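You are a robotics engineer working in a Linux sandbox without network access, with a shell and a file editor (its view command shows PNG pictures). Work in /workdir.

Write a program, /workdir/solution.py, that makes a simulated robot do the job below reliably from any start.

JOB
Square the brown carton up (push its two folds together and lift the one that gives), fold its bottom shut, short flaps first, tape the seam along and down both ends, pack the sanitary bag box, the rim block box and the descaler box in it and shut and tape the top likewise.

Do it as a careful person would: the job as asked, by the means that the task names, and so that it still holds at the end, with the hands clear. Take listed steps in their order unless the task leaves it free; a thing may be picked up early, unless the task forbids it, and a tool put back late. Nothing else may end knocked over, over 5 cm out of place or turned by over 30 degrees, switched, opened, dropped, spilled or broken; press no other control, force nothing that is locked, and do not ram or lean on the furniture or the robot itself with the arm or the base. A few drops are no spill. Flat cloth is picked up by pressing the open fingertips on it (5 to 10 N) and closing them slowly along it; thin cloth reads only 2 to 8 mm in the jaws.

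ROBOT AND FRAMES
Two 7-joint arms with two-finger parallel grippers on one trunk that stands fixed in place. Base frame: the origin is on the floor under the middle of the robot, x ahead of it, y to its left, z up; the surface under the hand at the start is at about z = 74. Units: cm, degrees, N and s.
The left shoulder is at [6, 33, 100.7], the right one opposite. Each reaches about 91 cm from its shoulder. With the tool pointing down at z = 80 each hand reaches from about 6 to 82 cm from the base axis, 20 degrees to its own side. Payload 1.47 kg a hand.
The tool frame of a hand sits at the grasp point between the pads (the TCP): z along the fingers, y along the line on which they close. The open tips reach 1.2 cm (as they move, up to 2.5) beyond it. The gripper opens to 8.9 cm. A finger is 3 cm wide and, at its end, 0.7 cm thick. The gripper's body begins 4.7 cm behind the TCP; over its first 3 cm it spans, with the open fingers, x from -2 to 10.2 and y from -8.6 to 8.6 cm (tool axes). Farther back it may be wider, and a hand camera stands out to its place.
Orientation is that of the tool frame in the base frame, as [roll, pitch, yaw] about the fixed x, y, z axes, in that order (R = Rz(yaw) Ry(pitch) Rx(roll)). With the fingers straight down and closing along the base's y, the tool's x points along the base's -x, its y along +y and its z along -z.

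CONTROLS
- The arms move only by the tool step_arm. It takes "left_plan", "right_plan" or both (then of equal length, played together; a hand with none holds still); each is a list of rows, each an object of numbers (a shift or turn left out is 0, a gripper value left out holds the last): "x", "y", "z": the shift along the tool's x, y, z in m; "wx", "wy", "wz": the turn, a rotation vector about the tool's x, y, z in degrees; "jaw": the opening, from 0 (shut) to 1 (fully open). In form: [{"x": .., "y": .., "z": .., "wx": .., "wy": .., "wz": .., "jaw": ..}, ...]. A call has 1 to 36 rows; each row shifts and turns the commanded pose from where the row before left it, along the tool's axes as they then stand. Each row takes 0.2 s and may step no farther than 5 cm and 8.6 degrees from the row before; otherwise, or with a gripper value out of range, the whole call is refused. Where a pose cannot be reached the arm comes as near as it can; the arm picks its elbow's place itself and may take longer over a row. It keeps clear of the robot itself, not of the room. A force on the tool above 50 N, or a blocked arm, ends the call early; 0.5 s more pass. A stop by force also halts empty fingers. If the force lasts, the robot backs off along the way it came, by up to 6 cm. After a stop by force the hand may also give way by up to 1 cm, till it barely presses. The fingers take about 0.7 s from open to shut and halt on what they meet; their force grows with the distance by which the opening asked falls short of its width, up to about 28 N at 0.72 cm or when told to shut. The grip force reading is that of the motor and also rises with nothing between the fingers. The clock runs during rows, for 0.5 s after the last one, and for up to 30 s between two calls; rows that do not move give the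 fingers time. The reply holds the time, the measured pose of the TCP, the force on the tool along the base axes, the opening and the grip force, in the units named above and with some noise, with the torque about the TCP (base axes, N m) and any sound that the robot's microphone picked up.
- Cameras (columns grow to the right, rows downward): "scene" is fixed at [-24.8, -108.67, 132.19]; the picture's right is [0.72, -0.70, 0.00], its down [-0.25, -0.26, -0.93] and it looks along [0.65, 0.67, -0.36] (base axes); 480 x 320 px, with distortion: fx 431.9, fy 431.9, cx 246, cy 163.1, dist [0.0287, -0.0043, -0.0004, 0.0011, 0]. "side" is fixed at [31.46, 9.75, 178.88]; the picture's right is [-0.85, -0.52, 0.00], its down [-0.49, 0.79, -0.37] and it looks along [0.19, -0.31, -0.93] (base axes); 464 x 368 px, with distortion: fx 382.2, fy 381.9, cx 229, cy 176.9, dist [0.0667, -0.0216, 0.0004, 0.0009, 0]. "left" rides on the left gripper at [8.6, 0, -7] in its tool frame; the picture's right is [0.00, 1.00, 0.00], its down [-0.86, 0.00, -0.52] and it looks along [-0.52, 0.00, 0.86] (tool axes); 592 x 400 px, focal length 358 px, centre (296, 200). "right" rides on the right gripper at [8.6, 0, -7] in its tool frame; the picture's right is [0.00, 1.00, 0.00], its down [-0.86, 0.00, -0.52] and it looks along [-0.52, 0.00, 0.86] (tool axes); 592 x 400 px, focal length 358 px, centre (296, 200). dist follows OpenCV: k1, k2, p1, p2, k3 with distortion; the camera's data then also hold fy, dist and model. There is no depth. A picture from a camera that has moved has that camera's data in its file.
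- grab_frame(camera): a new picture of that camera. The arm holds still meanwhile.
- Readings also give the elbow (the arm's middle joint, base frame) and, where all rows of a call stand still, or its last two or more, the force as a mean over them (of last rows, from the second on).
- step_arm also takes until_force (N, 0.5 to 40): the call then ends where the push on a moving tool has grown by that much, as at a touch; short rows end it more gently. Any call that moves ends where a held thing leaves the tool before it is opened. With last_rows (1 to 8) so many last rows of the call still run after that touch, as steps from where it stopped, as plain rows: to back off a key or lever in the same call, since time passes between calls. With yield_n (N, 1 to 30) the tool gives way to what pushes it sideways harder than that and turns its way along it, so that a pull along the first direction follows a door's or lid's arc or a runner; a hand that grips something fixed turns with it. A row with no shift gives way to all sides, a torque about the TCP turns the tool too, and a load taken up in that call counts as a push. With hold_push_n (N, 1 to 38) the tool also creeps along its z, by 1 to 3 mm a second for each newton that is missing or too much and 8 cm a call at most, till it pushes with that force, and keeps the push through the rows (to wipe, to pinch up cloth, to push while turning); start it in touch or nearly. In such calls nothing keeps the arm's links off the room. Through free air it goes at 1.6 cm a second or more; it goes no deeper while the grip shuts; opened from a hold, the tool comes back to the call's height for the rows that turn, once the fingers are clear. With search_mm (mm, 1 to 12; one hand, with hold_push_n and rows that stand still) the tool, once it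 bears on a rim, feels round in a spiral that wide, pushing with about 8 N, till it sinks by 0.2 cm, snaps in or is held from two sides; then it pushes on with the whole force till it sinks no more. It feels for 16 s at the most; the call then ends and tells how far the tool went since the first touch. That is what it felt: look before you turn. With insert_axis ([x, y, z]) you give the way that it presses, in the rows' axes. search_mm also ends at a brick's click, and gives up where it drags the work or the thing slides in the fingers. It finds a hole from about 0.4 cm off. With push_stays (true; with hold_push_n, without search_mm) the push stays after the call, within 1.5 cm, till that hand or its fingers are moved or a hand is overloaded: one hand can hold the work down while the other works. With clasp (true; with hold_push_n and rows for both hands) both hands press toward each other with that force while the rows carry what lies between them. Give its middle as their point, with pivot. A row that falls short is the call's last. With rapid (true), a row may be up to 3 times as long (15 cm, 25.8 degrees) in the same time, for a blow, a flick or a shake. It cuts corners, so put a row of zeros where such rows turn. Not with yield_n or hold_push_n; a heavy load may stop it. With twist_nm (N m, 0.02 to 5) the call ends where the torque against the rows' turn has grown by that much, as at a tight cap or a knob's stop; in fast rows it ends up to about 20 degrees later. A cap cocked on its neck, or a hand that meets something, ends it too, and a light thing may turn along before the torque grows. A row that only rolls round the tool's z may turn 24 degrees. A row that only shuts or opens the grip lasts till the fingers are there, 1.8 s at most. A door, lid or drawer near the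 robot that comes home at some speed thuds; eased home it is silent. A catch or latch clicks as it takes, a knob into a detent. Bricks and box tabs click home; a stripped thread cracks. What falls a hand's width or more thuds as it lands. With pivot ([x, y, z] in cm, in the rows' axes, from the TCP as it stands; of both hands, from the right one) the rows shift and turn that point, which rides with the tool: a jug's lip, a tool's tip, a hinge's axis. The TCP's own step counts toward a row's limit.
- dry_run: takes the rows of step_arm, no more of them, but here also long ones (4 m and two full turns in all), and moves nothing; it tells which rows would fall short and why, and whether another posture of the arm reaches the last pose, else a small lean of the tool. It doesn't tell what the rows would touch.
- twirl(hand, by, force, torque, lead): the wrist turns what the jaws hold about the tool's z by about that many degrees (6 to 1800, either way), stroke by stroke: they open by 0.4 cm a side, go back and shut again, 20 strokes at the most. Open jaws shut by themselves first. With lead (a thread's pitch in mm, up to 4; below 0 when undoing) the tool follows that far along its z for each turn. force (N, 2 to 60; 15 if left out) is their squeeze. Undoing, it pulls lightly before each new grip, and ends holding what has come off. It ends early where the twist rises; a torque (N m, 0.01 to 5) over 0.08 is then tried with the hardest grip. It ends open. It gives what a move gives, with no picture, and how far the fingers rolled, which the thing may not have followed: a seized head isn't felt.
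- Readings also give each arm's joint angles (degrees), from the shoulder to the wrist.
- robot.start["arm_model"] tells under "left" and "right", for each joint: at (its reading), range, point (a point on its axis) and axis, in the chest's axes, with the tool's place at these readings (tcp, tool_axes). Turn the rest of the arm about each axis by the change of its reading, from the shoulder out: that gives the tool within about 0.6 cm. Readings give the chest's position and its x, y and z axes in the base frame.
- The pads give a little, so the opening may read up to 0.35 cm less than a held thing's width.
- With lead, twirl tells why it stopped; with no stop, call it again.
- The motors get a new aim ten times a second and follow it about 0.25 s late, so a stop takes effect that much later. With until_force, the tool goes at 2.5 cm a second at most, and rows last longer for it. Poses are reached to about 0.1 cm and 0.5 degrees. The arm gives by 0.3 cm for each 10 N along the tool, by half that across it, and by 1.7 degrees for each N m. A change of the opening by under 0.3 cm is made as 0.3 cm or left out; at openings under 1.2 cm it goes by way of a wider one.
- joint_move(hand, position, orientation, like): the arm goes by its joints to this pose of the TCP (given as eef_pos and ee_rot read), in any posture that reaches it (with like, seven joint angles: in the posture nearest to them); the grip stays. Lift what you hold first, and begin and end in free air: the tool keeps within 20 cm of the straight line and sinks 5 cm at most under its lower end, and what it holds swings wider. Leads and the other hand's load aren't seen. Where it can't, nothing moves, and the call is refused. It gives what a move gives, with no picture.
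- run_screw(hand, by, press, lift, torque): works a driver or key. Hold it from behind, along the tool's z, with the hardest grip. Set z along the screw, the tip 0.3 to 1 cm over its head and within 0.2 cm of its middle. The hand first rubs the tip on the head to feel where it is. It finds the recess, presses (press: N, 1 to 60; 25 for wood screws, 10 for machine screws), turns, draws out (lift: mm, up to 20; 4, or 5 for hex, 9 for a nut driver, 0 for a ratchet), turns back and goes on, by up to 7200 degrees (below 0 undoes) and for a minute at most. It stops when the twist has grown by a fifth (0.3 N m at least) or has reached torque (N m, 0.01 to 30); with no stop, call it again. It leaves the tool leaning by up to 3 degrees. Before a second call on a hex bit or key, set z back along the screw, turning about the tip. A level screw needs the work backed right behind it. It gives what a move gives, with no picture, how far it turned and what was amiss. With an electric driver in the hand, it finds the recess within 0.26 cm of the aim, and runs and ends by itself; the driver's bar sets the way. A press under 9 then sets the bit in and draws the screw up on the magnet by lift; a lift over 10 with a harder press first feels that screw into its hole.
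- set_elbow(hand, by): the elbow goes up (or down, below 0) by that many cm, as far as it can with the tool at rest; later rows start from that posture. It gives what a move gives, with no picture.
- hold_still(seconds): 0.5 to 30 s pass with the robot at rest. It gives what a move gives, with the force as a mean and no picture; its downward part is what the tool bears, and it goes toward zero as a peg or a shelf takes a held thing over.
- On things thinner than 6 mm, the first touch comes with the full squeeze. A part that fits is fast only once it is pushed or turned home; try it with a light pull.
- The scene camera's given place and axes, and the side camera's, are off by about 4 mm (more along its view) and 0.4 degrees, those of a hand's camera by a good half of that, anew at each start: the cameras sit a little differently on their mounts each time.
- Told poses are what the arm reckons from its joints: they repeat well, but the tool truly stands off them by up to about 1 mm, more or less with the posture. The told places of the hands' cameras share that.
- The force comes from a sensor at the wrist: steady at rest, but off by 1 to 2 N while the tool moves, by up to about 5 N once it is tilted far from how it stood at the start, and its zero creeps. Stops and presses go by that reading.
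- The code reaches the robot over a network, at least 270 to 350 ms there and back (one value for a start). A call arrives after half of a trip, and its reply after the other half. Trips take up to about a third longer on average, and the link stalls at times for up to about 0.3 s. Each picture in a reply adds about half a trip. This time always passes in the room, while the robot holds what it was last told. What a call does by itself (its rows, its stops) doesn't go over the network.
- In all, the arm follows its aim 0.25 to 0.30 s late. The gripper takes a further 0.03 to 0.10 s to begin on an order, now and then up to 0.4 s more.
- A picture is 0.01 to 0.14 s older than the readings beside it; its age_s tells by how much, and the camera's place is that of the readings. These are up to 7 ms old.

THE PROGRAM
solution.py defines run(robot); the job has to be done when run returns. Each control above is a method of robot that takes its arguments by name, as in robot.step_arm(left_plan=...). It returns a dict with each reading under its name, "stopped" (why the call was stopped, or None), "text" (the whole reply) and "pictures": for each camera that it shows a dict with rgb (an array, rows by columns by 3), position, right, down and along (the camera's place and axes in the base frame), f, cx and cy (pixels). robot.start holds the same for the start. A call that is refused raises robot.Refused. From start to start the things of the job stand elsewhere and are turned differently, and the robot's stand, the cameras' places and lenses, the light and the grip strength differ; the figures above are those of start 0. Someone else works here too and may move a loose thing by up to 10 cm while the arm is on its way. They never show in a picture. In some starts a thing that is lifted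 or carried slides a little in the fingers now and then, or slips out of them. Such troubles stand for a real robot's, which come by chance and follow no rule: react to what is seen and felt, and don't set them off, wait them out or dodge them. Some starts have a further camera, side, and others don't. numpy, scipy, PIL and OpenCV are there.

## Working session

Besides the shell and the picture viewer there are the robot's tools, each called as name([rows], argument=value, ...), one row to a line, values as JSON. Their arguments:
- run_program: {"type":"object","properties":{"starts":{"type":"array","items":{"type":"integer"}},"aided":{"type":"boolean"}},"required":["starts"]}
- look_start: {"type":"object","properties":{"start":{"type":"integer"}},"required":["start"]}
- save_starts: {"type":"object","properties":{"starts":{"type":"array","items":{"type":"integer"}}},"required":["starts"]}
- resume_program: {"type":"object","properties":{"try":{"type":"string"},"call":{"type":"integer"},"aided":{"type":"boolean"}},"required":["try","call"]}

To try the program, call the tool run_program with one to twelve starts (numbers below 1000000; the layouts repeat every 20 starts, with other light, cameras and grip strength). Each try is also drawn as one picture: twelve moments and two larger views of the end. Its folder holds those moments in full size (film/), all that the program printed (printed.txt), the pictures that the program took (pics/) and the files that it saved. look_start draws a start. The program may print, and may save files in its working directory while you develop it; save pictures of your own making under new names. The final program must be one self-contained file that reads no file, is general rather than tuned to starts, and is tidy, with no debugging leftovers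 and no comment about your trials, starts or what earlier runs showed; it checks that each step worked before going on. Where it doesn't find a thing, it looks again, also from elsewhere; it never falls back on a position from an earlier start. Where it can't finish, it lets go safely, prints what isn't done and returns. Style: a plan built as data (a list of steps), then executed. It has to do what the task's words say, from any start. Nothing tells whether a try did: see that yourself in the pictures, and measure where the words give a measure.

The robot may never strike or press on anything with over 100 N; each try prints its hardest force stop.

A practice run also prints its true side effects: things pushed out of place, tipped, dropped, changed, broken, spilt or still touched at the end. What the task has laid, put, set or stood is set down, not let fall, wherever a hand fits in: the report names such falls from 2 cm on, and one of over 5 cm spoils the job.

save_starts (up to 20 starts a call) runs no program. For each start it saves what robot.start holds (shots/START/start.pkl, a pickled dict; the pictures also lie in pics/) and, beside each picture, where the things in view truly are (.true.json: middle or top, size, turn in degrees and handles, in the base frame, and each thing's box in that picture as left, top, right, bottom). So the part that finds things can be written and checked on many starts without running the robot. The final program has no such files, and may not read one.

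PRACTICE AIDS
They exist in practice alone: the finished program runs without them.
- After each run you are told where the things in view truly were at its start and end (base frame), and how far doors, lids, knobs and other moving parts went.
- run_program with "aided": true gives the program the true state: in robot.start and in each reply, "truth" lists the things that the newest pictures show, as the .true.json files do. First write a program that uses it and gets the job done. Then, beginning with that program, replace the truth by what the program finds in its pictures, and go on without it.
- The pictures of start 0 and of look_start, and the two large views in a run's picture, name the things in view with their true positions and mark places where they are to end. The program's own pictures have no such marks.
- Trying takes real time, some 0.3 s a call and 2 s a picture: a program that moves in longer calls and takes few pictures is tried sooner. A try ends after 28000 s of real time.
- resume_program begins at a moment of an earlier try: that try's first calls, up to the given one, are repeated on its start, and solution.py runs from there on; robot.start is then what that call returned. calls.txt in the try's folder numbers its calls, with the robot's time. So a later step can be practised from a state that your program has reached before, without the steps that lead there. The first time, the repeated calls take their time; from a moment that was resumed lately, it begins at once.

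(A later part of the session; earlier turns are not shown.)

run_program(starts=[4,6,0,1,2,5,10,11,18,19], aided=true)

```text
start 4: the program ran to its end; ended at 871 s after 396 calls; force stops 0; side effects: none; picture: runs/066_start4/film.png
truly, at the start (base frame, cm): brown carton middle [38.8, -15.3, 74.2], turned -84.0 degrees; sanitary bag box middle [52.4, 10.3, 75.4], turned -178.0 degrees; brown carton inside top [34.4, -15.7, 82.8], turned -84.0 degrees; rim block box middle [28.5, 11.9, 76.0], turned 111.0 degrees; descaler box middle [39.0, 17.3, 76.3], turned -73.0 degrees; brown carton back wall middle [40.6, -32.1, 75.2], turned to 178.0 degrees (shut 90.0, open 0.0); brown carton left wall middle [38.5, -11.8, 74.9], turned to 2.0 degrees (shut 90.0, open 0.0); brown carton back top flap middle [49.9, -31.2, 75.2], turned to 0.0 degrees (shut 90.0, open 0.0); brown carton front top flap middle [48.2, -14.3, 74.2], turned to 0.0 degrees (shut 90.0, open 0.0); brown carton left top flap middle [47.4, -10.8, 74.9], turned to 0.0 degrees (shut 90.0, open 0.0); brown carton back bottom flap middle [31.3, -33.1, 75.2], turned to 0.0 degrees (shut 90.0, open 0.0); brown carton front bottom flap middle [29.5, -16.2, 74.2], turned to 0.0 degrees (shut 90.0, open 0.0); brown carton right wall middle [41.0, -35.7, 74.5], turned to 2.0 degrees (shut 90.0, open 0.0); brown carton left bottom flap middle [29.5, -12.7, 74.9], turned to 0.0 degrees (shut 90.0, open 0.0); brown carton right top flap middle [49.9, -34.7, 74.5], turned to -0.0 degrees (shut 90.0, open 0.0); brown carton right bottom flap middle [32.0, -36.6, 74.5], turned to -0.0 degrees (shut 90.0, open 0.0)
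truly, at the end (base frame, cm): brown carton middle [50.8, -25.3, 79.2], turned -122.0 degrees; sanitary bag box middle [47.3, -14.0, 76.1], turned 147.0 degrees; rim block box middle [38.6, -27.6, 76.7], turned -31.0 degrees; descaler box middle [43.0, -20.7, 76.6], turned 148.0 degrees; brown carton left top flap middle [47.6, -14.1, 83.9], turned to 90.0 degrees (shut 90.0, open 0.0); brown carton right top flap middle [39.1, -27.4, 83.9], turned to 90.0 degrees (shut 90.0, open 0.0); brown carton back top flap middle [39.6, -18.6, 84.3], turned to 90.3 degrees (shut 90.0, open 0.0); brown carton left wall middle [49.8, -10.4, 79.2], turned to 88.8 degrees (shut 90.0, open 0.0); brown carton front top flap middle [47.1, -22.9, 84.3], turned to 90.2 degrees (shut 90.0, open 0.0); brown carton right wall middle [36.8, -31.0, 79.2], turned to 88.8 degrees (shut 90.0, open 0.0); red tape gun middle [45.5, -52.7, 76.9], turned 8.0 degrees
truly, parts that move: brown carton back wall turns from 90 (shut) to 0 (open) degrees: 178 at the start, 45 to 178 on the way, 91.2 at the end; brown carton left wall turns from 90 (shut) to 0 (open) degrees: 2 at the start, 2 to 135 on the way, 88.8 at the end; brown carton back top flap turns from 90 (shut) to 0 (open) degrees: 0 at the start, -47.7 to 90.3 on the way, 90.3 at the end; brown carton front top flap turns from 90 (shut) to 0 (open) degrees: 0 at the start, -50 to 90.3 on the way, 90.2 at the end; brown carton left top flap turns from 90 (shut) to 0 (open) degrees: 0 at the start, -0.2 to 114.2 on the way, 90 at the end; brown carton back bottom flap turns from 90 (shut) to 0 (open) degrees: 0 at the start, -8 to 90.3 on the way, 90 at the end; brown carton front bottom flap turns from 90 (shut) to 0 (open) degrees: 0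 at the start, 0 to 90.3 on the way, 90 at the end; brown carton right wall turns from 90 (shut) to 0 (open) degrees: 2 at the start, 2 to 135 on the way, 88.8 at the end
Could not pack the rim block box: the fingers missed the rim block box.
Could not pack the rim block box: a move was stopped: stopped in row 4 (left hand): the held thing left the tool; the commanded pose is now the measured one.
The carton is packed, shut and taped.
t 870 C[ 43.3 -20.8  79.2] e239 az1.0 th89 b:90,89,90,89 t:90,90,90,90

start 6: the program ran to its end; ended at 834 s after 352 calls; force stops 0; side effects: none; picture: runs/066_start6/film.png
truly, at the start (base frame, cm): brown carton middle [45.5, -16.5, 74.2], turned -90.0 degrees; sanitary bag box middle [58.9, 6.5, 75.4], turned 23.0 degrees; brown carton inside top [41.0, -16.5, 82.8], turned -90.0 degrees; rim block box middle [32.6, 11.9, 76.0], turned -24.0 degrees; descaler box middle [45.1, 6.4, 76.3], turned -51.0 degrees; brown carton back wall middle [45.5, -33.5, 75.2], turned to 178.0 degrees (shut 90.0, open 0.0); brown carton back top flap middle [54.9, -33.5, 75.2], turned to 0.0 degrees (shut 90.0, open 0.0); brown carton right wall middle [45.5, -37.0, 74.5], turned to 2.0 degrees (shut 90.0, open 0.0); brown carton right top flap middle [54.5, -37.0, 74.5], turned to -0.0 degrees (shut 90.0, open 0.0); brown carton back bottom flap middle [36.1, -33.5, 75.2], turned to 0.0 degrees (shut 90.0, open 0.0); brown carton right bottom flap middle [36.5, -37.0, 74.5], turned to -0.0 degrees (shut 90.0, open 0.0); brown carton front top flap middle [54.9, -16.5, 74.2], turned to 0.0 degrees (shut 90.0, open 0.0); brown carton left wall middle [45.5, -13.0, 74.9], turned to 2.0 degrees (shut 90.0, open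 0.0); brown carton left top flap middle [54.5, -13.0, 74.9], turned to 0.0 degrees (shut 90.0, open 0.0); carton leaflet middle [75.5, -25.0, 87.3], turned -90.0 degrees; brown carton front bottom flap middle [36.1, -16.5, 74.2], turned to 0.0 degrees (shut 90.0, open 0.0)
truly, at the end (base frame, cm): brown carton middle [51.2, -24.9, 79.2], turned -122.0 degrees; sanitary bag box middle [47.5, -13.5, 76.1], turned -33.0 degrees; brown carton inside top [43.8, -20.4, 74.8], turned -122.0 degrees; rim block box middle [39.1, -27.3, 76.7], turned -29.0 degrees; descaler box middle [43.6, -20.5, 76.6], turned -31.0 degrees; brown carton left top flap middle [47.9, -13.9, 83.9], turned to 90.0 degrees (shut 90.0, open 0.0); brown carton right top flap middle [39.4, -27.2, 83.9], turned to 90.0 degrees (shut 90.0, open 0.0); brown carton back top flap middle [39.8, -18.5, 84.3], turned to 90.3 degrees (shut 90.0, open 0.0); brown carton left wall middle [50.0, -10.2, 79.2], turned to 88.3 degrees (shut 90.0, open 0.0); brown carton front top flap middle [47.5, -22.7, 84.3], turned to 90.2 degrees (shut 90.0, open 0.0); brown carton right wall middle [37.2, -30.9, 79.2], turned to 88.3 degrees (shut 90.0, open 0.0)
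truly, parts that move: brown carton back wall turns from 90 (shut) to 0 (open) degrees: 178 at the start, 45 to 178 on the way, 91.7 at the end; brown carton back top flap turns from 90 (shut) to 0 (open) degrees: 0 at the start, -46.3 to 90.3 on the way, 90.3 at the end; brown carton right wall turns from 90 (shut) to 0 (open) degrees: 2 at the start, 2 to 135 on the way, 88.3 at the end; brown carton right top flap turns from 90 (shut) to 0 (open) degrees: -0 at the start, -0 to 119.4 on the way, 90 at the end; brown carton back bottom flap turns from 90 (shut) to 0 (open) degrees: 0 at the start, -8 to 90.3 on the way, 90 at the end; brown carton right bottom flap turns from 90 (shut) to 0 (open) degrees: -0 at the start, -0.4 to 118.9 on the way, 89.7 at the end; brown carton front top flap turns from 90 (shut) to 0 (open) degrees: 0 at the start, -48.6 to 90.3 on the way, 90.2 at the end; brown carton left wall turns from 90 (shut) to 0 (open) degrees: 2 at the start, 2 to 135 on the way, 88.3 at the end
The carton is packed, shut and taped.
t 832 C[ 43.7 -20.5  79.2] e239 az1.0 th88 b:90,89,90,89 t:90,90,90,90

start 0: the program ran to its end; ended at 812 s after 352 calls; force stops 0; side effects: none; picture: runs/066_start0/film.png
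truly, at the start (base frame, cm): brown carton middle [48.3, -17.5, 74.2], turned -81.0 degrees; sanitary bag box middle [64.4, 13.7, 75.4], turned -170.0 degrees; brown carton inside top [43.9, -18.2, 82.8], turned -81.0 degrees; rim block box middle [39.8, 13.3, 76.0], turned -159.0 degrees; descaler box middle [51.5, 14.5, 76.3], turned -100.0 degrees; brown carton left bottom flap middle [38.8, -15.5, 74.9], turned to 0.0 degrees (shut 90.0, open 0.0); brown carton front bottom flap middle [39.0, -19.0, 74.2], turned to 0.0 degrees (shut 90.0, open 0.0); brown carton left wall middle [47.7, -14.0, 74.9], turned to 2.0 degrees (shut 90.0, open 0.0); brown carton left top flap middle [56.6, -12.6, 74.9], turned to 0.0 degrees (shut 90.0, open 0.0); brown carton back bottom flap middle [41.7, -35.8, 75.2], turned to 0.0 degrees (shut 90.0, open 0.0); brown carton back wall middle [51.0, -34.3, 75.2], turned to 178.0 degrees (shut 90.0, open 0.0); brown carton front top flap middle [57.5, -16.0, 74.2], turned to 0.0 degrees (shut 90.0, open 0.0); brown carton right bottom flap middle [42.7, -39.2, 74.5], turned to -0.0 degrees (shut 90.0, open 0.0); brown carton right wall middle [51.6, -37.7, 74.5], turned to 2.0 degrees (shut 90.0, open 0.0); brown carton back top flap middle [60.3, -32.7, 75.2], turned to 0.0 degrees (shut 90.0, open 0.0)
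truly, at the end (base frame, cm): brown carton middle [51.3, -25.2, 79.2], turned -122.0 degrees; sanitary bag box middle [47.9, -13.7, 76.1], turned 147.0 degrees; brown carton inside top [44.0, -20.5, 74.8], turned -122.0 degrees; descaler box middle [43.7, -20.6, 76.6], turned 147.0 degrees; brown carton left top flap middle [48.2, -14.1, 83.9], turned to 90.0 degrees (shut 90.0, open 0.0); brown carton right top flap middle [39.6, -27.3, 83.9], turned to 90.0 degrees (shut 90.0, open 0.0); brown carton back top flap middle [40.1, -18.6, 84.3], turned to 90.3 degrees (shut 90.0, open 0.0); brown carton left wall middle [50.4, -10.4, 79.2], turned to 88.3 degrees (shut 90.0, open 0.0); brown carton front top flap middle [47.7, -22.8, 84.3], turned to 90.2 degrees (shut 90.0, open 0.0); brown carton right wall middle [37.4, -31.0, 79.2], turned to 88.3 degrees (shut 90.0, open 0.0); brown carton back wall middle [36.4, -16.3, 79.2], turned to 91.7 degrees (shut 90.0, open 0.0)
truly, parts that move: brown carton left bottom flap turns from 90 (shut) to 0 (open) degrees: 0 at the start, -0.2 to 115.8 on the way, 89.7 at the end; brown carton front bottom flap turns from 90 (shut) to 0 (open) degrees: 0 at the start, 0 to 90.3 on the way, 90 at the end; brown carton left wall turns from 90 (shut) to 0 (open) degrees: 2 at the start, 2 to 135 on the way, 88.3 at the end; brown carton left top flap turns from 90 (shut) to 0 (open) degrees: 0 at the start, -0.2 to 114.8 on the way, 90 at the end; brown carton back bottom flap turns from 90 (shut) to 0 (open) degrees: 0 at the start, -8.2 to 90.3 on the way, 90 at the end; brown carton back wall turns from 90 (shut) to 0 (open) degrees: 178 at the start, 45 to 178 on the way, 91.7 at the end; brown carton front top flap turns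 from 90 (shut) to 0 (open) degrees: 0 at the start, -50 to 90.3 on the way, 90.2 at the end; brown carton right bottom flap turns from 90 (shut) to 0 (open) degrees: -0 at the start, -0.2 to 118 on the way, 89.7 at the end
The carton is packed, shut and taped.
t 811 C[ 43.8 -20.8  79.2] e239 az1.0 th88 b:90,89,90,89 t:90,90,90,90

start 1: the program ran to its end; ended at 999 s after 464 calls; force stops 0; side effects: none; picture: runs/066_start1/film.png
truly, at the start (base frame, cm): brown carton middle [47.6, -11.6, 74.2], turned -108.0 degrees; sanitary bag box middle [58.8, 11.9, 75.4], turned 88.0 degrees; brown carton inside top [43.4, -10.2, 82.8], turned -108.0 degrees; rim block box middle [33.9, 16.1, 76.0], turned 83.0 degrees; descaler box middle [44.2, 9.6, 76.3], turned 77.0 degrees; brown carton left bottom flap middle [40.2, -5.4, 74.9], turned to 0.0 degrees (shut 90.0, open 0.0); brown carton back wall middle [42.4, -27.7, 75.2], turned to 178.0 degrees (shut 90.0, open 0.0); brown carton left wall middle [48.7, -8.2, 74.9], turned to 2.0 degrees (shut 90.0, open 0.0); brown carton back bottom flap middle [33.4, -24.8, 75.2], turned to 0.0 degrees (shut 90.0, open 0.0); brown carton back top flap middle [51.3, -30.6, 75.2], turned to 0.0 degrees (shut 90.0, open 0.0); brown carton front bottom flap middle [38.7, -8.7, 74.2], turned to 0.0 degrees (shut 90.0, open 0.0); brown carton left top flap middle [57.3, -11.0, 74.9], turned to 0.0 degrees (shut 90.0, open 0.0); brown carton front top flap middle [56.6, -14.5, 74.2], turned to 0.0 degrees (shut 90.0, open 0.0); red tape gun middle [50.7, -53.5, 76.9], turned -4.0 degrees
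truly, at the end (base frame, cm): brown carton middle [45.1, -18.1, 79.2], turned -149.0 degrees; sanitary bag box middle [46.9, -6.4, 76.1], turned -60.0 degrees; rim block box middle [33.0, -14.4, 76.7], turned -59.0 degrees; descaler box middle [39.8, -10.5, 76.6], turned -60.0 degrees; brown carton back top flap middle [37.5, -6.4, 87.0], turned to 51.5 degrees (shut 90.0, open 0.0); brown carton front top flap middle [43.3, -15.1, 86.9], turned to 53.1 degrees (shut 90.0, open 0.0); brown carton right top flap middle [33.6, -14.7, 84.0], turned to 88.7 degrees (shut 90.0, open 0.0); brown carton right wall middle [30.0, -17.0, 79.2], turned to 88.3 degrees (shut 90.0, open 0.0); brown carton left top flap middle [47.2, -6.8, 84.0], turned to 88.8 degrees (shut 90.0, open 0.0); brown carton back wall middle [35.8, -3.5, 79.2], turned to 91.7 degrees (shut 90.0, open 0.0); brown carton right bottom flap middle [33.6, -14.7, 74.5], turned to 89.7 degrees (shut 90.0, open 0.0); red tape gun middle [45.1, -60.8, 76.7], turned 77.0 degrees; brown carton front bottom flap middle [42.9, -14.4, 74.2], turned to 90.0 degrees (shut 90.0, open 0.0); brown carton left wall middle [50.9, -4.5, 79.2], turned to 88.3 degrees (shut 90.0, open 0.0)
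truly, parts that move: brown carton left bottom flap turns from 90 (shut) to 0 (open) degrees: 0 at the start, 0 to 115.9 on the way, 89.7 at the end; brown carton back wall turns from 90 (shut) to 0 (open) degrees: 178 at the start, 45 to 178 on the way, 91.7 at the end; brown carton left wall turns from 90 (shut) to 0 (open) degrees: 2 at the start, 2 to 135 on the way, 88.3 at the end; brown carton back bottom flap turns from 90 (shut) to 0 (open) degrees: 0 at the start, -7.9 to 90.3 on the way, 90 at the end; brown carton back top flap turns from 90 (shut) to 0 (open) degrees: 0 at the start, -46.5 to 87.7 on the way, 51.5 at the end; brown carton front bottom flap turns from 90 (shut) to 0 (open) degrees: 0 at the start, 0 to 90.3 on the way, 90 at the end; brown carton left top flap turns from 90 (shut) to 0 (open) degrees: 0 at the start, -1 to 114.8 on the way, 88.8 at the end; brown carton front top flap turns from 90 (shut) to 0 (open) degrees: 0 at the start, -49.6 to 90.3 on the way, 53.1 at the end
Could not pack the descaler box: a move was stopped: stopped in row 5 (left hand): the held thing left the tool; the commanded pose is now the measured one.
Could not take the tape gun for the top: a move was stopped: stopped in row 6 (right hand): the held thing left the tool; the commanded pose is now the measured one.
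Could not take the tape gun for the top: a move was stopped: stopped in row 4 (right hand): the held thing left the tool; the commanded pose is now the measured one.
Could not take the tape gun for the top: the tape gun is not to be seen.
Could not take the tape gun for the top: the tape gun is not to be seen.
Could not take the tape gun for the top: the tape gun is not to be seen.
Not done: fold the short top flaps in; fold the long top flaps shut; take the tape gun for the top; tape the top seam; put the tape gun back after the top; check the top seam.
t 999 C[ 40.5 -10.8  79.2] e212 az1.0 th88 b:90,89,90,89 t:53,88,51,88

start 2: the program ran to its end; ended at 848 s after 351 calls; force stops 0; side effects: none; picture: runs/066_start2/film.png
truly, at the start (base frame, cm): brown carton middle [40.5, -6.5, 74.2], turned -90.0 degrees; sanitary bag box middle [51.5, 19.0, 75.4], turned -90.0 degrees; brown carton inside top [36.0, -6.5, 82.8], turned -90.0 degrees; rim block box middle [29.8, 15.5, 76.0], turned -4.0 degrees; descaler box middle [42.7, 22.7, 76.3], turned -23.0 degrees; brown carton back wall middle [40.5, -23.5, 75.2], turned to 178.0 degrees (shut 90.0, open 0.0); brown carton back bottom flap middle [31.1, -23.5, 75.2], turned to 0.0 degrees (shut 90.0, open 0.0); brown carton left wall middle [40.5, -3.0, 74.9], turned to 2.0 degrees (shut 90.0, open 0.0); brown carton front bottom flap middle [31.1, -6.5, 74.2], turned to 0.0 degrees (shut 90.0, open 0.0); brown carton left bottom flap middle [31.5, -3.0, 74.9], turned to 0.0 degrees (shut 90.0, open 0.0); brown carton right wall middle [40.5, -27.0, 74.5], turned to 2.0 degrees (shut 90.0, open 0.0); brown carton right bottom flap middle [31.5, -27.0, 74.5], turned to -0.0 degrees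 (shut 90.0, open 0.0); brown carton back top flap middle [49.9, -23.5, 75.2], turned to 0.0 degrees (shut 90.0, open 0.0); brown carton front top flap middle [49.9, -6.5, 74.2], turned to 0.0 degrees (shut 90.0, open 0.0); brown carton left top flap middle [49.5, -3.0, 74.9], turned to 0.0 degrees (shut 90.0, open 0.0); brown carton right top flap middle [49.5, -27.0, 74.5], turned to -0.0 degrees (shut 90.0, open 0.0)
truly, at the end (base frame, cm): brown carton middle [51.9, -25.4, 79.2], turned -123.0 degrees; sanitary bag box middle [48.5, -13.8, 76.1], turned 146.0 degrees; brown carton inside top [44.6, -20.7, 74.8], turned -123.0 degrees; rim block box middle [40.0, -27.7, 76.7], turned -32.0 degrees; descaler box middle [44.5, -20.7, 76.6], turned -33.0 degrees; brown carton left top flap middle [48.8, -14.3, 83.9], turned to 90.0 degrees (shut 90.0, open 0.0); brown carton right top flap middle [40.2, -27.5, 83.9], turned to 90.0 degrees (shut 90.0, open 0.0); brown carton back top flap middle [40.7, -18.8, 84.3], turned to 90.3 degrees (shut 90.0, open 0.0); brown carton front top flap middle [48.3, -23.1, 84.3], turned to 90.2 degrees (shut 90.0, open 0.0); brown carton left wall middle [51.1, -10.6, 79.2], turned to 88.3 degrees (shut 90.0, open 0.0); brown carton right wall middle [37.9, -31.2, 79.2], turned to 88.3 degrees (shut 90.0, open 0.0); red tape gun middle [44.9, -48.2, 76.9], turned 2.0 degrees; carton leaflet middle [70.5, -15.0, 87.3], turned -90.0 degrees; brown carton back wall middle [37.1, -16.4, 79.2], turned to 91.7 degrees (shut 90.0, open 0.0)
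truly, parts that move: brown carton back wall turns from 90 (shut) to 0 (open) degrees: 178 at the start, 45 to 178 on the way, 91.7 at the end; brown carton back bottom flap turns from 90 (shut) to 0 (open) degrees: 0 at the start, -7.8 to 90.3 on the way, 90 at the end; brown carton left wall turns from 90 (shut) to 0 (open) degrees: 2 at the start, 2 to 135 on the way, 88.3 at the end; brown carton front bottom flap turns from 90 (shut) to 0 (open) degrees: 0 at the start, 0 to 90.3 on the way, 90 at the end; brown carton left bottom flap turns from 90 (shut) to 0 (open) degrees: 0 at the start, -0.1 to 114.8 on the way, 89.7 at the end; brown carton right wall turns from 90 (shut) to 0 (open) degrees: 2 at the start, 2 to 135 on the way, 88.3 at the end; brown carton right bottom flap turns from 90 (shut) to 0 (open) degrees: -0 at the start, -0 to 119.6 on the way, 89.7 at the end; brown carton back top flap turns from 90 (shut) to 0 (open) degrees: 0 at the start, -47.2 to 90.3 on the way, 90.3 at the end
The carton is packed, shut and taped.
t 847 C[ 44.5 -20.9  79.2] e238 az1.0 th88 b:90,89,90,89 t:90,90,90,90

start 5: the program ran to its end; ended at 861 s after 352 calls; force stops 0; side effects: none; picture: runs/066_start5/film.png
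truly, at the start (base frame, cm): brown carton middle [46.7, -14.5, 74.2], turned -83.0 degrees; sanitary bag box middle [58.7, 16.7, 75.4], turned -6.0 degrees; brown carton inside top [42.3, -15.1, 82.8], turned -83.0 degrees; rim block box middle [33.9, 13.3, 76.0], turned 166.0 degrees; descaler box middle [44.7, 18.6, 76.3], turned -89.0 degrees; brown carton left wall middle [46.3, -11.0, 74.9], turned to 2.0 degrees (shut 90.0, open 0.0); brown carton left bottom flap middle [37.4, -12.2, 74.9], turned to 0.0 degrees (shut 90.0, open 0.0); brown carton front bottom flap middle [37.4, -15.7, 74.2], turned to 0.0 degrees (shut 90.0, open 0.0); brown carton left top flap middle [55.2, -9.9, 74.9], turned to 0.0 degrees (shut 90.0, open 0.0); brown carton front top flap middle [56.0, -13.3, 74.2], turned to 0.0 degrees (shut 90.0, open 0.0); brown carton back wall middle [48.9, -31.4, 75.2], turned to 178.0 degrees (shut 90.0, open 0.0); brown carton back bottom flap middle [39.6, -32.6, 75.2], turned to 0.0 degrees (shut 90.0, open 0.0); brown carton right wall middle [49.4, -34.9, 74.5], turned to 2.0 degrees (shut 90.0, open 0.0); brown carton back top flap middle [58.2, -30.2, 75.2], turned to 0.0 degrees (shut 90.0, open 0.0); brown carton right bottom flap middle [40.4, -36.0, 74.5], turned to -0.0 degrees (shut 90.0, open 0.0); red tape gun middle [51.1, -49.4, 76.9], turned -5.0 degrees
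truly, at the end (base frame, cm): brown carton middle [52.2, -25.3, 79.2], turned -123.0 degrees; sanitary bag box middle [49.0, -14.0, 76.1], turned -33.0 degrees; brown carton inside top [44.9, -20.7, 74.8], turned -123.0 degrees; rim block box middle [40.2, -27.6, 76.7], turned 149.0 degrees; descaler box middle [44.7, -20.8, 76.6], turned 147.0 degrees; brown carton left top flap middle [49.1, -14.3, 83.9], turned to 90.0 degrees (shut 90.0, open 0.0); brown carton right top flap middle [40.5, -27.4, 83.9], turned to 90.0 degrees (shut 90.0, open 0.0); brown carton back top flap middle [41.0, -18.7, 84.3], turned to 90.3 degrees (shut 90.0, open 0.0); brown carton front top flap middle [48.6, -23.0, 84.3], turned to 90.2 degrees (shut 90.0, open 0.0); brown carton left wall middle [51.3, -10.6, 79.2], turned to 88.5 degrees (shut 90.0, open 0.0); brown carton right wall middle [38.2, -31.1, 79.2], turned to 88.5 degrees (shut 90.0, open 0.0); red tape gun middle [51.5, -49.2, 76.9], turned -5.0 degrees; brown carton back wall middle [37.3, -16.4, 79.2], turned to 91.5 degrees (shut 90.0, open 0.0)
truly, parts that move: brown carton left wall turns from 90 (shut) to 0 (open) degrees: 2 at the start, 2 to 135 on the way, 88.5 at the end; brown carton left bottom flap turns from 90 (shut) to 0 (open) degrees: 0 at the start, -0.3 to 115.6 on the way, 89.7 at the end; brown carton front bottom flap turns from 90 (shut) to 0 (open) degrees: 0 at the start, 0 to 90.3 on the way, 90 at the end; brown carton left top flap turns from 90 (shut) to 0 (open) degrees: 0 at the start, -0.4 to 115.9 on the way, 90 at the end; brown carton front top flap turns from 90 (shut) to 0 (open) degrees: 0 at the start, -49.6 to 90.3 on the way, 90.2 at the end; brown carton back wall turns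 from 90 (shut) to 0 (open) degrees: 178 at the start, 45 to 178 on the way, 91.5 at the end; brown carton back bottom flap turns from 90 (shut) to 0 (open) degrees: 0 at the start, -7.9 to 90.3 on the way, 90 at the end; brown carton right wall turns from 90 (shut) to 0 (open) degrees: 2 at the start, 2 to 135 on the way, 88.5 at the end
The carton is packed, shut and taped.
t 860 C[ 44.8 -20.9  79.2] e239 az1.0 th88 b:90,89,90,89 t:90,90,90,90

start 10: the program ran to its end; ended at 804 s after 351 calls; force stops 0; side effects: none; picture: runs/066_start10/film.png
truly, at the start (base frame, cm): brown carton middle [50.5, -16.5, 74.2], turned -90.0 degrees; sanitary bag box middle [61.2, 4.8, 75.4], turned -121.0 degrees; brown carton inside top [46.0, -16.5, 82.8], turned -90.0 degrees; rim block box middle [39.9, 10.3, 76.0], turned -54.0 degrees; descaler box middle [51.5, 8.0, 76.3], turned -90.0 degrees; brown carton front bottom flap middle [41.1, -16.5, 74.2], turned to 0.0 degrees (shut 90.0, open 0.0); brown carton left bottom flap middle [41.5, -13.0, 74.9], turned to 0.0 degrees (shut 90.0, open 0.0); brown carton back bottom flap middle [41.1, -33.5, 75.2], turned to 0.0 degrees (shut 90.0, open 0.0); brown carton left wall middle [50.5, -13.0, 74.9], turned to 2.0 degrees (shut 90.0, open 0.0); brown carton back wall middle [50.5, -33.5, 75.2], turned to 178.0 degrees (shut 90.0, open 0.0); brown carton left top flap middle [59.5, -13.0, 74.9], turned to 0.0 degrees (shut 90.0, open 0.0); brown carton front top flap middle [59.9, -16.5, 74.2], turned to 0.0 degrees (shut 90.0, open 0.0); brown carton back top flap middle [59.9, -33.5, 75.2], turned to 0.0 degrees (shut 90.0, open 0.0); carton leaflet middle [80.5, -25.0, 87.3], turned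 -90.0 degrees
truly, at the end (base frame, cm): brown carton middle [50.6, -24.8, 79.2], turned -123.0 degrees; sanitary bag box middle [47.1, -13.7, 76.1], turned 145.0 degrees; brown carton inside top [43.4, -20.0, 74.8], turned -123.0 degrees; rim block box middle [38.4, -27.0, 76.7], turned -32.0 degrees; descaler box middle [42.9, -20.4, 76.6], turned 147.0 degrees; brown carton left top flap middle [47.7, -13.7, 83.9], turned to 90.0 degrees (shut 90.0, open 0.0); brown carton right top flap middle [38.8, -26.7, 83.9], turned to 90.0 degrees (shut 90.0, open 0.0); brown carton back top flap middle [39.5, -18.0, 84.3], turned to 90.3 degrees (shut 90.0, open 0.0); brown carton left wall middle [49.9, -10.0, 79.2], turned to 88.3 degrees (shut 90.0, open 0.0); brown carton front top flap middle [47.0, -22.4, 84.3], turned to 90.2 degrees (shut 90.0, open 0.0); brown carton right wall middle [36.5, -30.4, 79.2], turned to 88.3 degrees (shut 90.0, open 0.0); brown carton back wall middle [35.9, -15.6, 79.2], turned to 91.7 degrees (shut 90.0, open 0.0)
truly, parts that move: brown carton front bottom flap turns from 90 (shut) to 0 (open) degrees: 0 at the start, 0 to 90.3 on the way, 90 at the end; brown carton left bottom flap turns from 90 (shut) to 0 (open) degrees: 0 at the start, -0.1 to 116.2 on the way, 89.7 at the end; brown carton back bottom flap turns from 90 (shut) to 0 (open) degrees: 0 at the start, -7.9 to 90.3 on the way, 90 at the end; brown carton left wall turns from 90 (shut) to 0 (open) degrees: 2 at the start, 2 to 134.4 on the way, 88.3 at the end; brown carton back wall turns from 90 (shut) to 0 (open) degrees: 178 at the start, 45.6 to 178 on the way, 91.7 at the end; brown carton left top flap turns from 90 (shut) to 0 (open) degrees: 0 at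 the start, -0.5 to 115.7 on the way, 90 at the end; brown carton front top flap turns from 90 (shut) to 0 (open) degrees: 0 at the start, -49.9 to 90.3 on the way, 90.2 at the end; brown carton back top flap turns from 90 (shut) to 0 (open) degrees: 0 at the start, -47.5 to 90.3 on the way, 90.3 at the end
The carton is packed, shut and taped.
t 803 C[ 43.2 -20.2  79.2] e237 az1.0 th88 b:90,89,90,89 t:90,90,90,90

start 11: the program ran to its end; ended at 885 s after 373 calls; force stops 0; side effects: none; picture: runs/066_start11/film.png
truly, at the start (base frame, cm): brown carton middle [45.4, -17.0, 74.2], turned -67.0 degrees; sanitary bag box middle [54.0, 9.2, 75.4], turned -66.0 degrees; brown carton inside top [41.3, -18.7, 82.8], turned -67.0 degrees; rim block box middle [30.1, 13.3, 76.0], turned -18.0 degrees; descaler box middle [42.2, 14.7, 76.3], turned -173.0 degrees; brown carton left bottom flap middle [35.7, -17.3, 74.9], turned to 0.0 degrees (shut 90.0, open 0.0); brown carton front bottom flap middle [36.8, -20.6, 74.2], turned to 0.0 degrees (shut 90.0, open 0.0); brown carton back bottom flap middle [43.4, -36.3, 75.2], turned to 0.0 degrees (shut 90.0, open 0.0); brown carton left wall middle [44.0, -13.7, 74.9], turned to 2.0 degrees (shut 90.0, open 0.0); brown carton back wall middle [52.1, -32.6, 75.2], turned to 178.0 degrees (shut 90.0, open 0.0); brown carton left top flap middle [52.3, -10.2, 74.9], turned to 0.0 degrees (shut 90.0, open 0.0); brown carton right wall middle [53.4, -35.8, 74.5], turned to 2.0 degrees (shut 90.0, open 0.0); brown carton front top flap middle [54.0, -13.3, 74.2], turned to 0.0 degrees (shut 90.0, open 0.0); brown carton back top flap middle [60.7, -28.9, 75.2], turned to 0.0 degrees (shut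 90.0, open 0.0); brown carton right top flap middle [61.7, -32.3, 74.5], turned to -0.0 degrees (shut 90.0, open 0.0)
truly, at the end (base frame, cm): brown carton middle [52.3, -25.1, 79.2], turned -121.0 degrees; sanitary bag box middle [48.7, -13.8, 76.1], turned 148.0 degrees; brown carton inside top [44.8, -20.6, 74.8], turned -121.0 degrees; rim block box middle [40.6, -27.6, 76.7], turned -27.0 degrees; descaler box middle [44.8, -20.7, 76.6], turned 149.0 degrees; brown carton left top flap middle [48.8, -14.1, 83.9], turned to 90.0 degrees (shut 90.0, open 0.0); brown carton right top flap middle [40.6, -27.5, 83.9], turned to 90.0 degrees (shut 90.0, open 0.0); brown carton back top flap middle [40.8, -18.7, 84.3], turned to 90.2 degrees (shut 90.0, open 0.0); brown carton left wall middle [50.9, -10.3, 79.2], turned to 88.5 degrees (shut 90.0, open 0.0); brown carton front top flap middle [48.5, -22.8, 84.3], turned to 90.2 degrees (shut 90.0, open 0.0); brown carton right wall middle [38.4, -31.2, 79.2], turned to 88.5 degrees (shut 90.0, open 0.0); red tape gun middle [45.0, -55.9, 76.9], turned -7.0 degrees; brown carton back wall middle [37.1, -16.5, 79.2], turned to 91.5 degrees (shut 90.0, open 0.0)
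truly, parts that move: brown carton left bottom flap turns from 90 (shut) to 0 (open) degrees: 0 at the start, 0 to 117.2 on the way, 89.7 at the end; brown carton front bottom flap turns from 90 (shut) to 0 (open) degrees: 0 at the start, 0 to 90.3 on the way, 90 at the end; brown carton back bottom flap turns from 90 (shut) to 0 (open) degrees: 0 at the start, -8 to 90.3 on the way, 90 at the end; brown carton left wall turns from 90 (shut) to 0 (open) degrees: 2 at the start, 2 to 135 on the way, 88.5 at the end; brown carton back wall turns from 90 (shut) to 0 (open) degrees: 178 at the start, 45 to 178 on the way, 91.5 at the end; brown carton left top flap turns from 90 (shut) to 0 (open) degrees: 0 at the start, -0.4 to 116 on the way, 90 at the end; brown carton right wall turns from 90 (shut) to 0 (open) degrees: 2 at the start, 2 to 135 on the way, 88.5 at the end; brown carton front top flap turns from 90 (shut) to 0 (open) degrees: 0 at the start, -50.7 to 90.3 on the way, 90.2 at the end
Could not pack the rim block box: a move was stopped: stopped in row 4 (left hand): the held thing left the tool; the commanded pose is now the measured one.
The carton is packed, shut and taped.
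t 884 C[ 44.7 -20.8  79.2] e240 az1.0 th88 b:90,89,90,89 t:90,90,90,90

start 18: the program ran to its end; ended at 795 s after 352 calls; force stops 0; side effects: none; picture: runs/066_start18/film.png
truly, at the start (base frame, cm): brown carton middle [45.9, -13.5, 74.2], turned -95.0 degrees; sanitary bag box middle [60.1, 8.7, 75.4], turned 154.0 degrees; brown carton inside top [41.4, -13.1, 82.8], turned -95.0 degrees; rim block box middle [34.4, 9.9, 76.0], turned -61.0 degrees; descaler box middle [47.1, 8.3, 76.3], turned -71.0 degrees; brown carton back wall middle [44.4, -30.4, 75.2], turned to 178.0 degrees (shut 90.0, open 0.0); brown carton back bottom flap middle [35.1, -29.6, 75.2], turned to 0.0 degrees (shut 90.0, open 0.0); brown carton front bottom flap middle [36.5, -12.7, 74.2], turned to 0.0 degrees (shut 90.0, open 0.0); brown carton left wall middle [46.1, -10.0, 74.9], turned to 2.0 degrees (shut 90.0, open 0.0); brown carton left bottom flap middle [37.2, -9.2, 74.9], turned to 0.0 degrees (shut 90.0, open 0.0); brown carton right wall middle [44.1, -33.9, 74.5], turned to 2.0 degrees (shut 90.0, open 0.0); brown carton right bottom flap middle [35.2, -33.1, 74.5], turned to -0.0 degrees (shut 90.0, open 0.0); brown carton back top flap middle [53.8, -31.2, 75.2], turned to 0.0 degrees (shut 90.0, open 0.0); brown carton front top flap middle [55.2, -14.2, 74.2], turned to 0.0 degrees (shut 90.0, open 0.0); brown carton left top flap middle [55.1, -10.7, 74.9], turned to 0.0 degrees (shut 90.0, open 0.0); brown carton right top flap middle [53.1, -34.6, 74.5], turned to -0.0 degrees (shut 90.0, open 0.0)
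truly, at the end (base frame, cm): brown carton middle [51.0, -25.1, 79.2], turned -124.0 degrees; sanitary bag box middle [47.9, -13.8, 76.1], turned 146.0 degrees; brown carton inside top [43.8, -20.3, 74.8], turned -124.0 degrees; rim block box middle [39.0, -27.2, 76.7], turned -32.0 degrees; descaler box middle [43.2, -20.2, 76.6], turned 146.0 degrees; brown carton left top flap middle [48.1, -14.0, 83.9], turned to 90.0 degrees (shut 90.0, open 0.0); brown carton right top flap middle [39.2, -27.0, 83.9], turned to 90.0 degrees (shut 90.0, open 0.0); brown carton back top flap middle [39.9, -18.3, 84.3], turned to 90.3 degrees (shut 90.0, open 0.0); brown carton left wall middle [50.4, -10.4, 79.2], turned to 88.5 degrees (shut 90.0, open 0.0); brown carton front top flap middle [47.4, -22.8, 84.3], turned to 90.2 degrees (shut 90.0, open 0.0); brown carton right wall middle [36.9, -30.7, 79.2], turned to 88.5 degrees (shut 90.0, open 0.0); brown carton back wall middle [36.3, -15.9, 79.2], turned to 91.5 degrees (shut 90.0, open 0.0)
truly, parts that move: brown carton back wall turns from 90 (shut) to 0 (open) degrees: 178 at the start, 45 to 178 on the way, 91.5 at the end; brown carton back bottom flap turns from 90 (shut) to 0 (open) degrees: 0 at the start, -7.9 to 90.3 on the way, 90 at the end; brown carton front bottom flap turns from 90 (shut) to 0 (open) degrees: 0 at the start, 0 to 90.3 on the way, 90 at the end; brown carton left wall turns from 90 (shut) to 0 (open) degrees: 2 at the start, 2 to 135 on the way, 88.5 at the end; brown carton left bottom flap turns from 90 (shut) to 0 (open) degrees: 0 at the start, -0.4 to 116.4 on the way, 89.7 at the end; brown carton right wall turns from 90 (shut) to 0 (open) degrees: 2 at the start, 2 to 135 on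 the way, 88.5 at the end; brown carton right bottom flap turns from 90 (shut) to 0 (open) degrees: -0 at the start, -0.3 to 120.1 on the way, 89.7 at the end; brown carton back top flap turns from 90 (shut) to 0 (open) degrees: 0 at the start, -46.8 to 90.3 on the way, 90.3 at the end
The carton is packed, shut and taped.
t 794 C[ 43.6 -20.5  79.2] e237 az1.0 th88 b:90,89,90,89 t:90,90,90,90

start 19: the program ran to its end; ended at 797 s after 353 calls; force stops 0; side effects: none; picture: runs/066_start19/film.png
truly, at the start (base frame, cm): sanitary bag box middle [55.3, 16.6, 75.4], turned -150.0 degrees; brown carton inside top [34.2, -13.6, 82.8], turned -97.0 degrees; rim block box middle [29.2, 13.5, 76.0], turned 122.0 degrees; descaler box middle [39.9, 12.8, 76.3], turned -99.0 degrees; brown carton back wall middle [36.4, -31.1, 75.2], turned to 178.0 degrees (shut 90.0, open 0.0); brown carton back top flap middle [45.7, -32.3, 75.2], turned to 0.0 degrees (shut 90.0, open 0.0); brown carton right wall middle [35.9, -34.6, 74.5], turned to 2.0 degrees (shut 90.0, open 0.0); brown carton back bottom flap middle [27.1, -29.8, 75.2], turned to 0.0 degrees (shut 90.0, open 0.0); brown carton right top flap middle [44.9, -35.7, 74.5], turned to -0.0 degrees (shut 90.0, open 0.0); brown carton right bottom flap middle [27.0, -33.4, 74.5], turned to -0.0 degrees (shut 90.0, open 0.0); brown carton left wall middle [39.1, -10.7, 74.9], turned to 2.0 degrees (shut 90.0, open 0.0); brown carton front top flap middle [47.9, -15.4, 74.2], turned to 0.0 degrees (shut 90.0, open 0.0); brown carton left top flap middle [48.0, -11.9, 74.9], turned to 0.0 degrees (shut 90.0, open 0.0); brown carton front bottom flap middle [29.3, -13.0, 74.2], turned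 to 0.0 degrees (shut 90.0, open 0.0); brown carton left bottom flap middle [30.2, -9.6, 74.9], turned to 0.0 degrees (shut 90.0, open 0.0); red tape gun middle [48.0, -51.3, 76.9], turned 3.0 degrees
truly, at the end (base frame, cm): brown carton middle [48.6, -25.0, 79.2], turned -123.0 degrees; sanitary bag box middle [45.2, -13.6, 76.1], turned 147.0 degrees; brown carton inside top [41.4, -20.3, 74.8], turned -123.0 degrees; rim block box middle [36.5, -27.2, 76.7], turned 148.0 degrees; descaler box middle [40.9, -20.3, 76.6], turned 147.0 degrees; brown carton left top flap middle [45.6, -13.9, 83.9], turned to 90.0 degrees (shut 90.0, open 0.0); brown carton right top flap middle [36.9, -27.0, 83.9], turned to 90.0 degrees (shut 90.0, open 0.0); brown carton front top flap middle [45.0, -22.6, 84.3], turned to 90.2 degrees (shut 90.0, open 0.0); brown carton left wall middle [47.8, -10.2, 79.2], turned to 88.3 degrees (shut 90.0, open 0.0); brown carton back top flap middle [37.4, -18.3, 84.3], turned to 90.3 degrees (shut 90.0, open 0.0); brown carton right wall middle [34.6, -30.7, 79.2], turned to 88.3 degrees (shut 90.0, open 0.0); red tape gun middle [48.2, -51.2, 76.9], turned 3.0 degrees
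truly, parts that move: brown carton back wall turns from 90 (shut) to 0 (open) degrees: 178 at the start, 45 to 178 on the way, 91.7 at the end; brown carton back top flap turns from 90 (shut) to 0 (open) degrees: 0 at the start, -47.3 to 90.3 on the way, 90.3 at the end; brown carton right wall turns from 90 (shut) to 0 (open) degrees: 2 at the start, 2 to 135 on the way, 88.3 at the end; brown carton back bottom flap turns from 90 (shut) to 0 (open) degrees: 0 at the start, -8 to 90.3 on the way, 90 at the end; brown carton right top flap turns from 90 (shut) to 0 (open) degrees: -0 at the start, -0 to 120.1 on the way, 90 at the end; brown carton right bottom flap turns from 90 (shut) to 0 (open) degrees: -0 at the start, -0.4 to 121.4 on the way, 89.7 at the end; brown carton left wall turns from 90 (shut) to 0 (open) degrees: 2 at the start, 2 to 135 on the way, 88.3 at the end; brown carton front top flap turns from 90 (shut) to 0 (open) degrees: 0 at the start, -51.4 to 90.3 on the way, 90.2 at the end
The carton is packed, shut and taped.
t 796 C[ 41.2 -20.5  79.2] e238 az1.0 th88 b:90,89,90,89 t:90,90,90,90
```

```bash
cd /workdir; grep -n "take the tape gun for the top" runs/066_start1/dev.txt | head -2; awk '/## take the tape gun for the top/{f=1} f' runs/066_start1/dev.txt | cut -c1-200 | head -80; ls runs/066_start1 | head -80; ls runs/066_start1/pics | tail -40
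```

```text
142:## take the tape gun for the top call 318 t=710
144:Could not take the tape gun for the top: a move was stopped: stopped in row 6 (right hand): the held thing left the tool; the commanded pose is now the measured one.
## take the tape gun for the top call 318 t=710
  red tape [ 51.1 -53.6  76.9] -3 a0.84 err[0. 0. 0.] 0.4
Could not take the tape gun for the top: a move was stopped: stopped in row 6 (right hand): the held thing left the tool; the commanded pose is now the measured one.
  trouble 730 L[-1  0  4] R[0 0 0] w0.0,0.0 C[ 44.6 -20.9  79.2] e238 az1.0 th88 b:90,89,90,89 t:88,89,85,89 
   q [  53   34   17  106 -124   44  137] [-32 -21   0 149  60  23 -79]
## let go call 330 t=730
## see the carton call 333 t=737
  saw22 upright a0.96 err[-0.1 -0.1] -0.6 th91 [87 96 56 94] | C[ 43.6 -19.1  79.2] e232 az1.0 th88 b:90,89,90,89 t:53,88,51,88
## fold the short top flaps in call 338 t=744
## fold the long top flaps shut call 338 t=744
  far 90 754 L[ 0  0 -1] R[-6 -3 17] w8.9,0.0 C[ 43.6 -19.1  79.2] e232 az1.0 th88 b:90,89,90,89 t:90,90,51,90 
   q [  59    2    8  130 -118   30  134] [-25  15  42 118   2  59  54]
  held 766 L[-4  6 15] R[-6 -3 16] w0.0,0.0 C[ 43.6 -19.1  79.2] e232 az1.0 th88 b:90,89,90,89 t:90,90,87,90 
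  saw23 upright a0.99 err[-0.1 -0.2] -1.2 th91 [94 90 96 88] | C[ 43.6 -19.1  79.2] e232 az1.0 th88 b:90,89,90,89 t:90,90,87,90
  saw24 upright a1.00 err[ 0.  -0.2] -1.3 th92 [91 92 90 92] | C[ 43.6 -19.1  79.2] e232 az1.0 th88 b:90,89,90,89 t:90,90,87,90
## take the tape gun for the top call 352 t=776
  red tape [ 47.8 -56.3  76.9] 9 a0.82 err[-0. -0.  0.] 0.7
Could not take the tape gun for the top: a move was stopped: stopped in row 4 (right hand): the held thing left the tool; the commanded pose is now the measured one.
  trouble 798 L[-1  2  4] R[0 0 0] w0.0,0.0 C[ 43.6 -19.1  79.2] e232 az1.0 th88 b:90,89,90,89 t:89,89,85,89 thud
   q [  62   29    5  112 -132   36  148] [-50 -24  10 137  37  57 -60]
## let go call 365 t=798
## see the carton call 368 t=805
  saw25 upright a0.97 err[-0.2 -0.1] -0.9 th91 [55 90 57 97] | C[ 43.  -17.4  79.2] e226 az1.0 th88 b:90,89,90,89 t:53,88,51,88
## fold the short top flaps in call 373 t=811
## fold the long top flaps shut call 373 t=811
  far 90 821 L[ 0  0 -1] R[-5 -2 13] w8.9,0.0 C[ 43.  -17.4  79.2] e226 az1.0 th88 b:90,89,90,89 t:90,90,51,90 
   q [  62   -4    2  135 -133   23  143] [-31  16  49 121   2  56  62]
  held 834 L[-3  6 17] R[-4 -2 12] w0.0,0.0 C[ 43.  -17.4  79.2] e226 az1.0 th88 b:90,89,90,89 t:90,90,87,90 
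  saw26 upright a0.99 err[-0.2 -0.2] -0.9 th91 [93 90 92 89] | C[ 43.  -17.4  79.2] e226 az1.0 th88 b:90,89,90,89 t:90,90,87,90
  saw27 upright a1.00 err[-0.  -0.2] -0.7 th92 [94 92 92 90] | C[ 43.  -17.4  79.2] e226 az1.0 th88 b:90,89,90,89 t:90,90,87,90
## take the tape gun for the top call 387 t=844
Could not take the tape gun for the top: the tape gun is not to be seen.
  trouble 858 L[-3  5 17] R[0 0 0] w0.0,8.9 C[ 43.  -17.4  79.2] e226 az1.0 th88 b:90,89,90,89 t:90,90,87,90 
   q [  62   24    2  119 -146   34  157] [-41 -10  -2 109  24  68 -48]
## let go call 397 t=858
## see the carton call 400 t=868
  saw28 upright a0.96 err[-0.1 -0.1] -1.2 th92 [ 87  87  57 101] | C[ 42.1 -15.2  79.2] e221 az1.0 th88 b:90,89,90,89 t:53,88,51,88
## fold the short top flaps in call 405 t=875
## fold the long top flaps shut call 405 t=875
  far 90 885 L[ 0  0 -1] R[-5 -2 14] w8.9,0.0 C[ 42.1 -15.2  79.2] e221 az1.0 th88 b:90,89,90,89 t:90,90,51,90 
   q [  68   -9   -7  140 -146   19  151] [-28  13  48 123   5  54  66]
  held 898 L[-3  6 18] R[-4 -2 13] w0.0,0.0 C[ 42.1 -15.2  79.2] e221 az1.0 th88 b:90,89,90,89 t:90,90,87,90 
  saw29 upright a0.99 err[-0.1 -0.2] -1.3 th92 [92 90 95 90] | C[ 42.1 -15.2  79.2] e221 az1.0 th88 b:90,89,90,89 t:90,90,87,90
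  saw30 upright a1.00 err[-0.  -0.2] -1.3 th92 [91 90 94 90] | C[ 42.1 -15.2  79.2] e221 az1.0 th88 b:90,89,90,89 t:90,90,87,90
## take the tape gun for the top call 419 t=909
Could not take the tape gun for the top: the tape gun is not to be seen.
  trouble 924 L[-3  6 18] R[0 0 0] w0.0,8.9 C[ 42.1 -15.2  79.2] e221 az1.0 th88 b:90,89,90,89 t:90,90,87,90 
   q [  68   19   -4  125 -157   33  167] [-41 -10  -2 109  24  68 -48]
## let go call 429 t=924
## see the carton call 432 t=934
  saw31 upright a0.96 err[-0.2 -0.1] -0.8 th92 [83 95 57 98] | C[ 41.  -13.1  79.2] e216 az1.0 th88 b:90,89,90,89 t:53,88,51,88
## fold the short top flaps in call 437 t=940
## fold the long top flaps shut call 437 t=940
  far 90 950 L[ 0  0 -1] R[-6 -4 18] w8.9,0.0 C[ 41.  -13.1  79.2] e216 az1.0 th88 b:90,89,90,89 t:90,90,51,90 
   q [ 74  -2  -6 161  16 -45  -6] [-30  12  51 125   6  51  72]
  held 963 L[-4  6 19] R[-5 -3 17] w0.0,0.0 C[ 41.  -13.1  79.2] e216 az1.0 th88 b:90,89,90,89 t:90,90,87,90 
  saw32 upright a0.99 err[-0.2 -0.2] -1.6 th91 [90 89 93 90] | C[ 41.  -13.1  79.2] e217 az1.0 th88 b:90,89,90,89 t:90,90,87,90
  saw33 upright a1.00 err[-0.  -0.2] -1.5 th92 [91 90 90 93] | C[ 41.  -13.1  79.2] e217 az1.0 th88 b:90,89,90,89 t:90,90,87,90
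## take the tape gun for the top call 451 t=974
Could not take the tape gun for the top: the tape gun is not to be seen.
  trouble 989 L[-4  6 19] R[0 0 0] w0.0,8.9 C[ 41.  -13.1  79.2] e217 az1.0 th88 b:90,89,90,89 t:90,90,87,90 
   q [ 73  34  -7 140  11 -61   3] [-41 -10  -2 109  24  68 -48]
## let go call 461 t=989
Not done: fold the short top flaps in; fold the long top flaps shut; take the tape gun for the top; tape the top seam; put the tape gun back after the top; check the top seam.
t 999 C[ 40.5 -10.8  79.2] e212 az1.0 th88 b:90,89,90,89 t:53,88,51,88
calls.txt
d01_flat.pkl
d02_flat.pkl
d03_lying.pkl
d04_standing.pkl
d05_standing.pkl
d06_standing.pkl
d07_standing.pkl
d08_standing.pkl
d09_standing.pkl
d10_ends.pkl
d11_roll.pkl
d12_upright.pkl
d13_roll.pkl
d14_upright.pkl
d15_upright.pkl
d16_upright.pkl
d17_upright.pkl
d18_upright.pkl
d19_upright.pkl
d20_upright.pkl
d21_upright.pkl
d22_upright.pkl
d23_upright.pkl
d24_upright.pkl
d25_upright.pkl
d26_upright.pkl
d27_upright.pkl
d28_upright.pkl
d29_upright.pkl
d30_upright.pkl
d31_upright.pkl
d32_upright.pkl
d33_upright.pkl
dev.txt
film
film.png
log.pkl
o01_flat.jpg
o02_flat.jpg
o03_lying.jpg
o04_standing.jpg
o05_standing.jpg
o06_standing.jpg
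o07_standing.jpg
o08_standing.jpg
o09_standing.jpg
o10_ends.jpg
o11_roll.jpg
o12_upright.jpg
o13_roll.jpg
o14_upright.jpg
o15_upright.jpg
o16_upright.jpg
o17_upright.jpg
o18_upright.jpg
o19_upright.jpg
o20_upright.jpg
o21_upright.jpg
o22_upright.jpg
o23_upright.jpg
o24_upright.jpg
o25_upright.jpg
o26_upright.jpg
o27_upright.jpg
o28_upright.jpg
o29_upright.jpg
o30_upright.jpg
o31_upright.jpg
o32_upright.jpg
o33_upright.jpg
pics
printed.txt
solution.py
state101.pkl
state114.pkl
state138.pkl
state147.pkl
state157.pkl
state16.pkl
440_right.json
440_right.png
443_right.json
443_right.png
447_right.json
447_right.png
448_side.json
448_side.png
455_left.json
455_left.png
456_right.json
456_right.png
468_right.json
468_right.png
471_right.json
471_right.png
474_right.json
474_right.png
477_right.json
477_right.png
480_right.json
480_right.png
481_side.json
481_side.png
488_left.json
488_left.png
489_right.json
489_right.png
501_right.json
501_right.png
504_right.json
504_right.png
507_right.json
507_right.png
510_right.json
510_right.png
513_right.json
513_right.png
514_side.json
514_side.png
```

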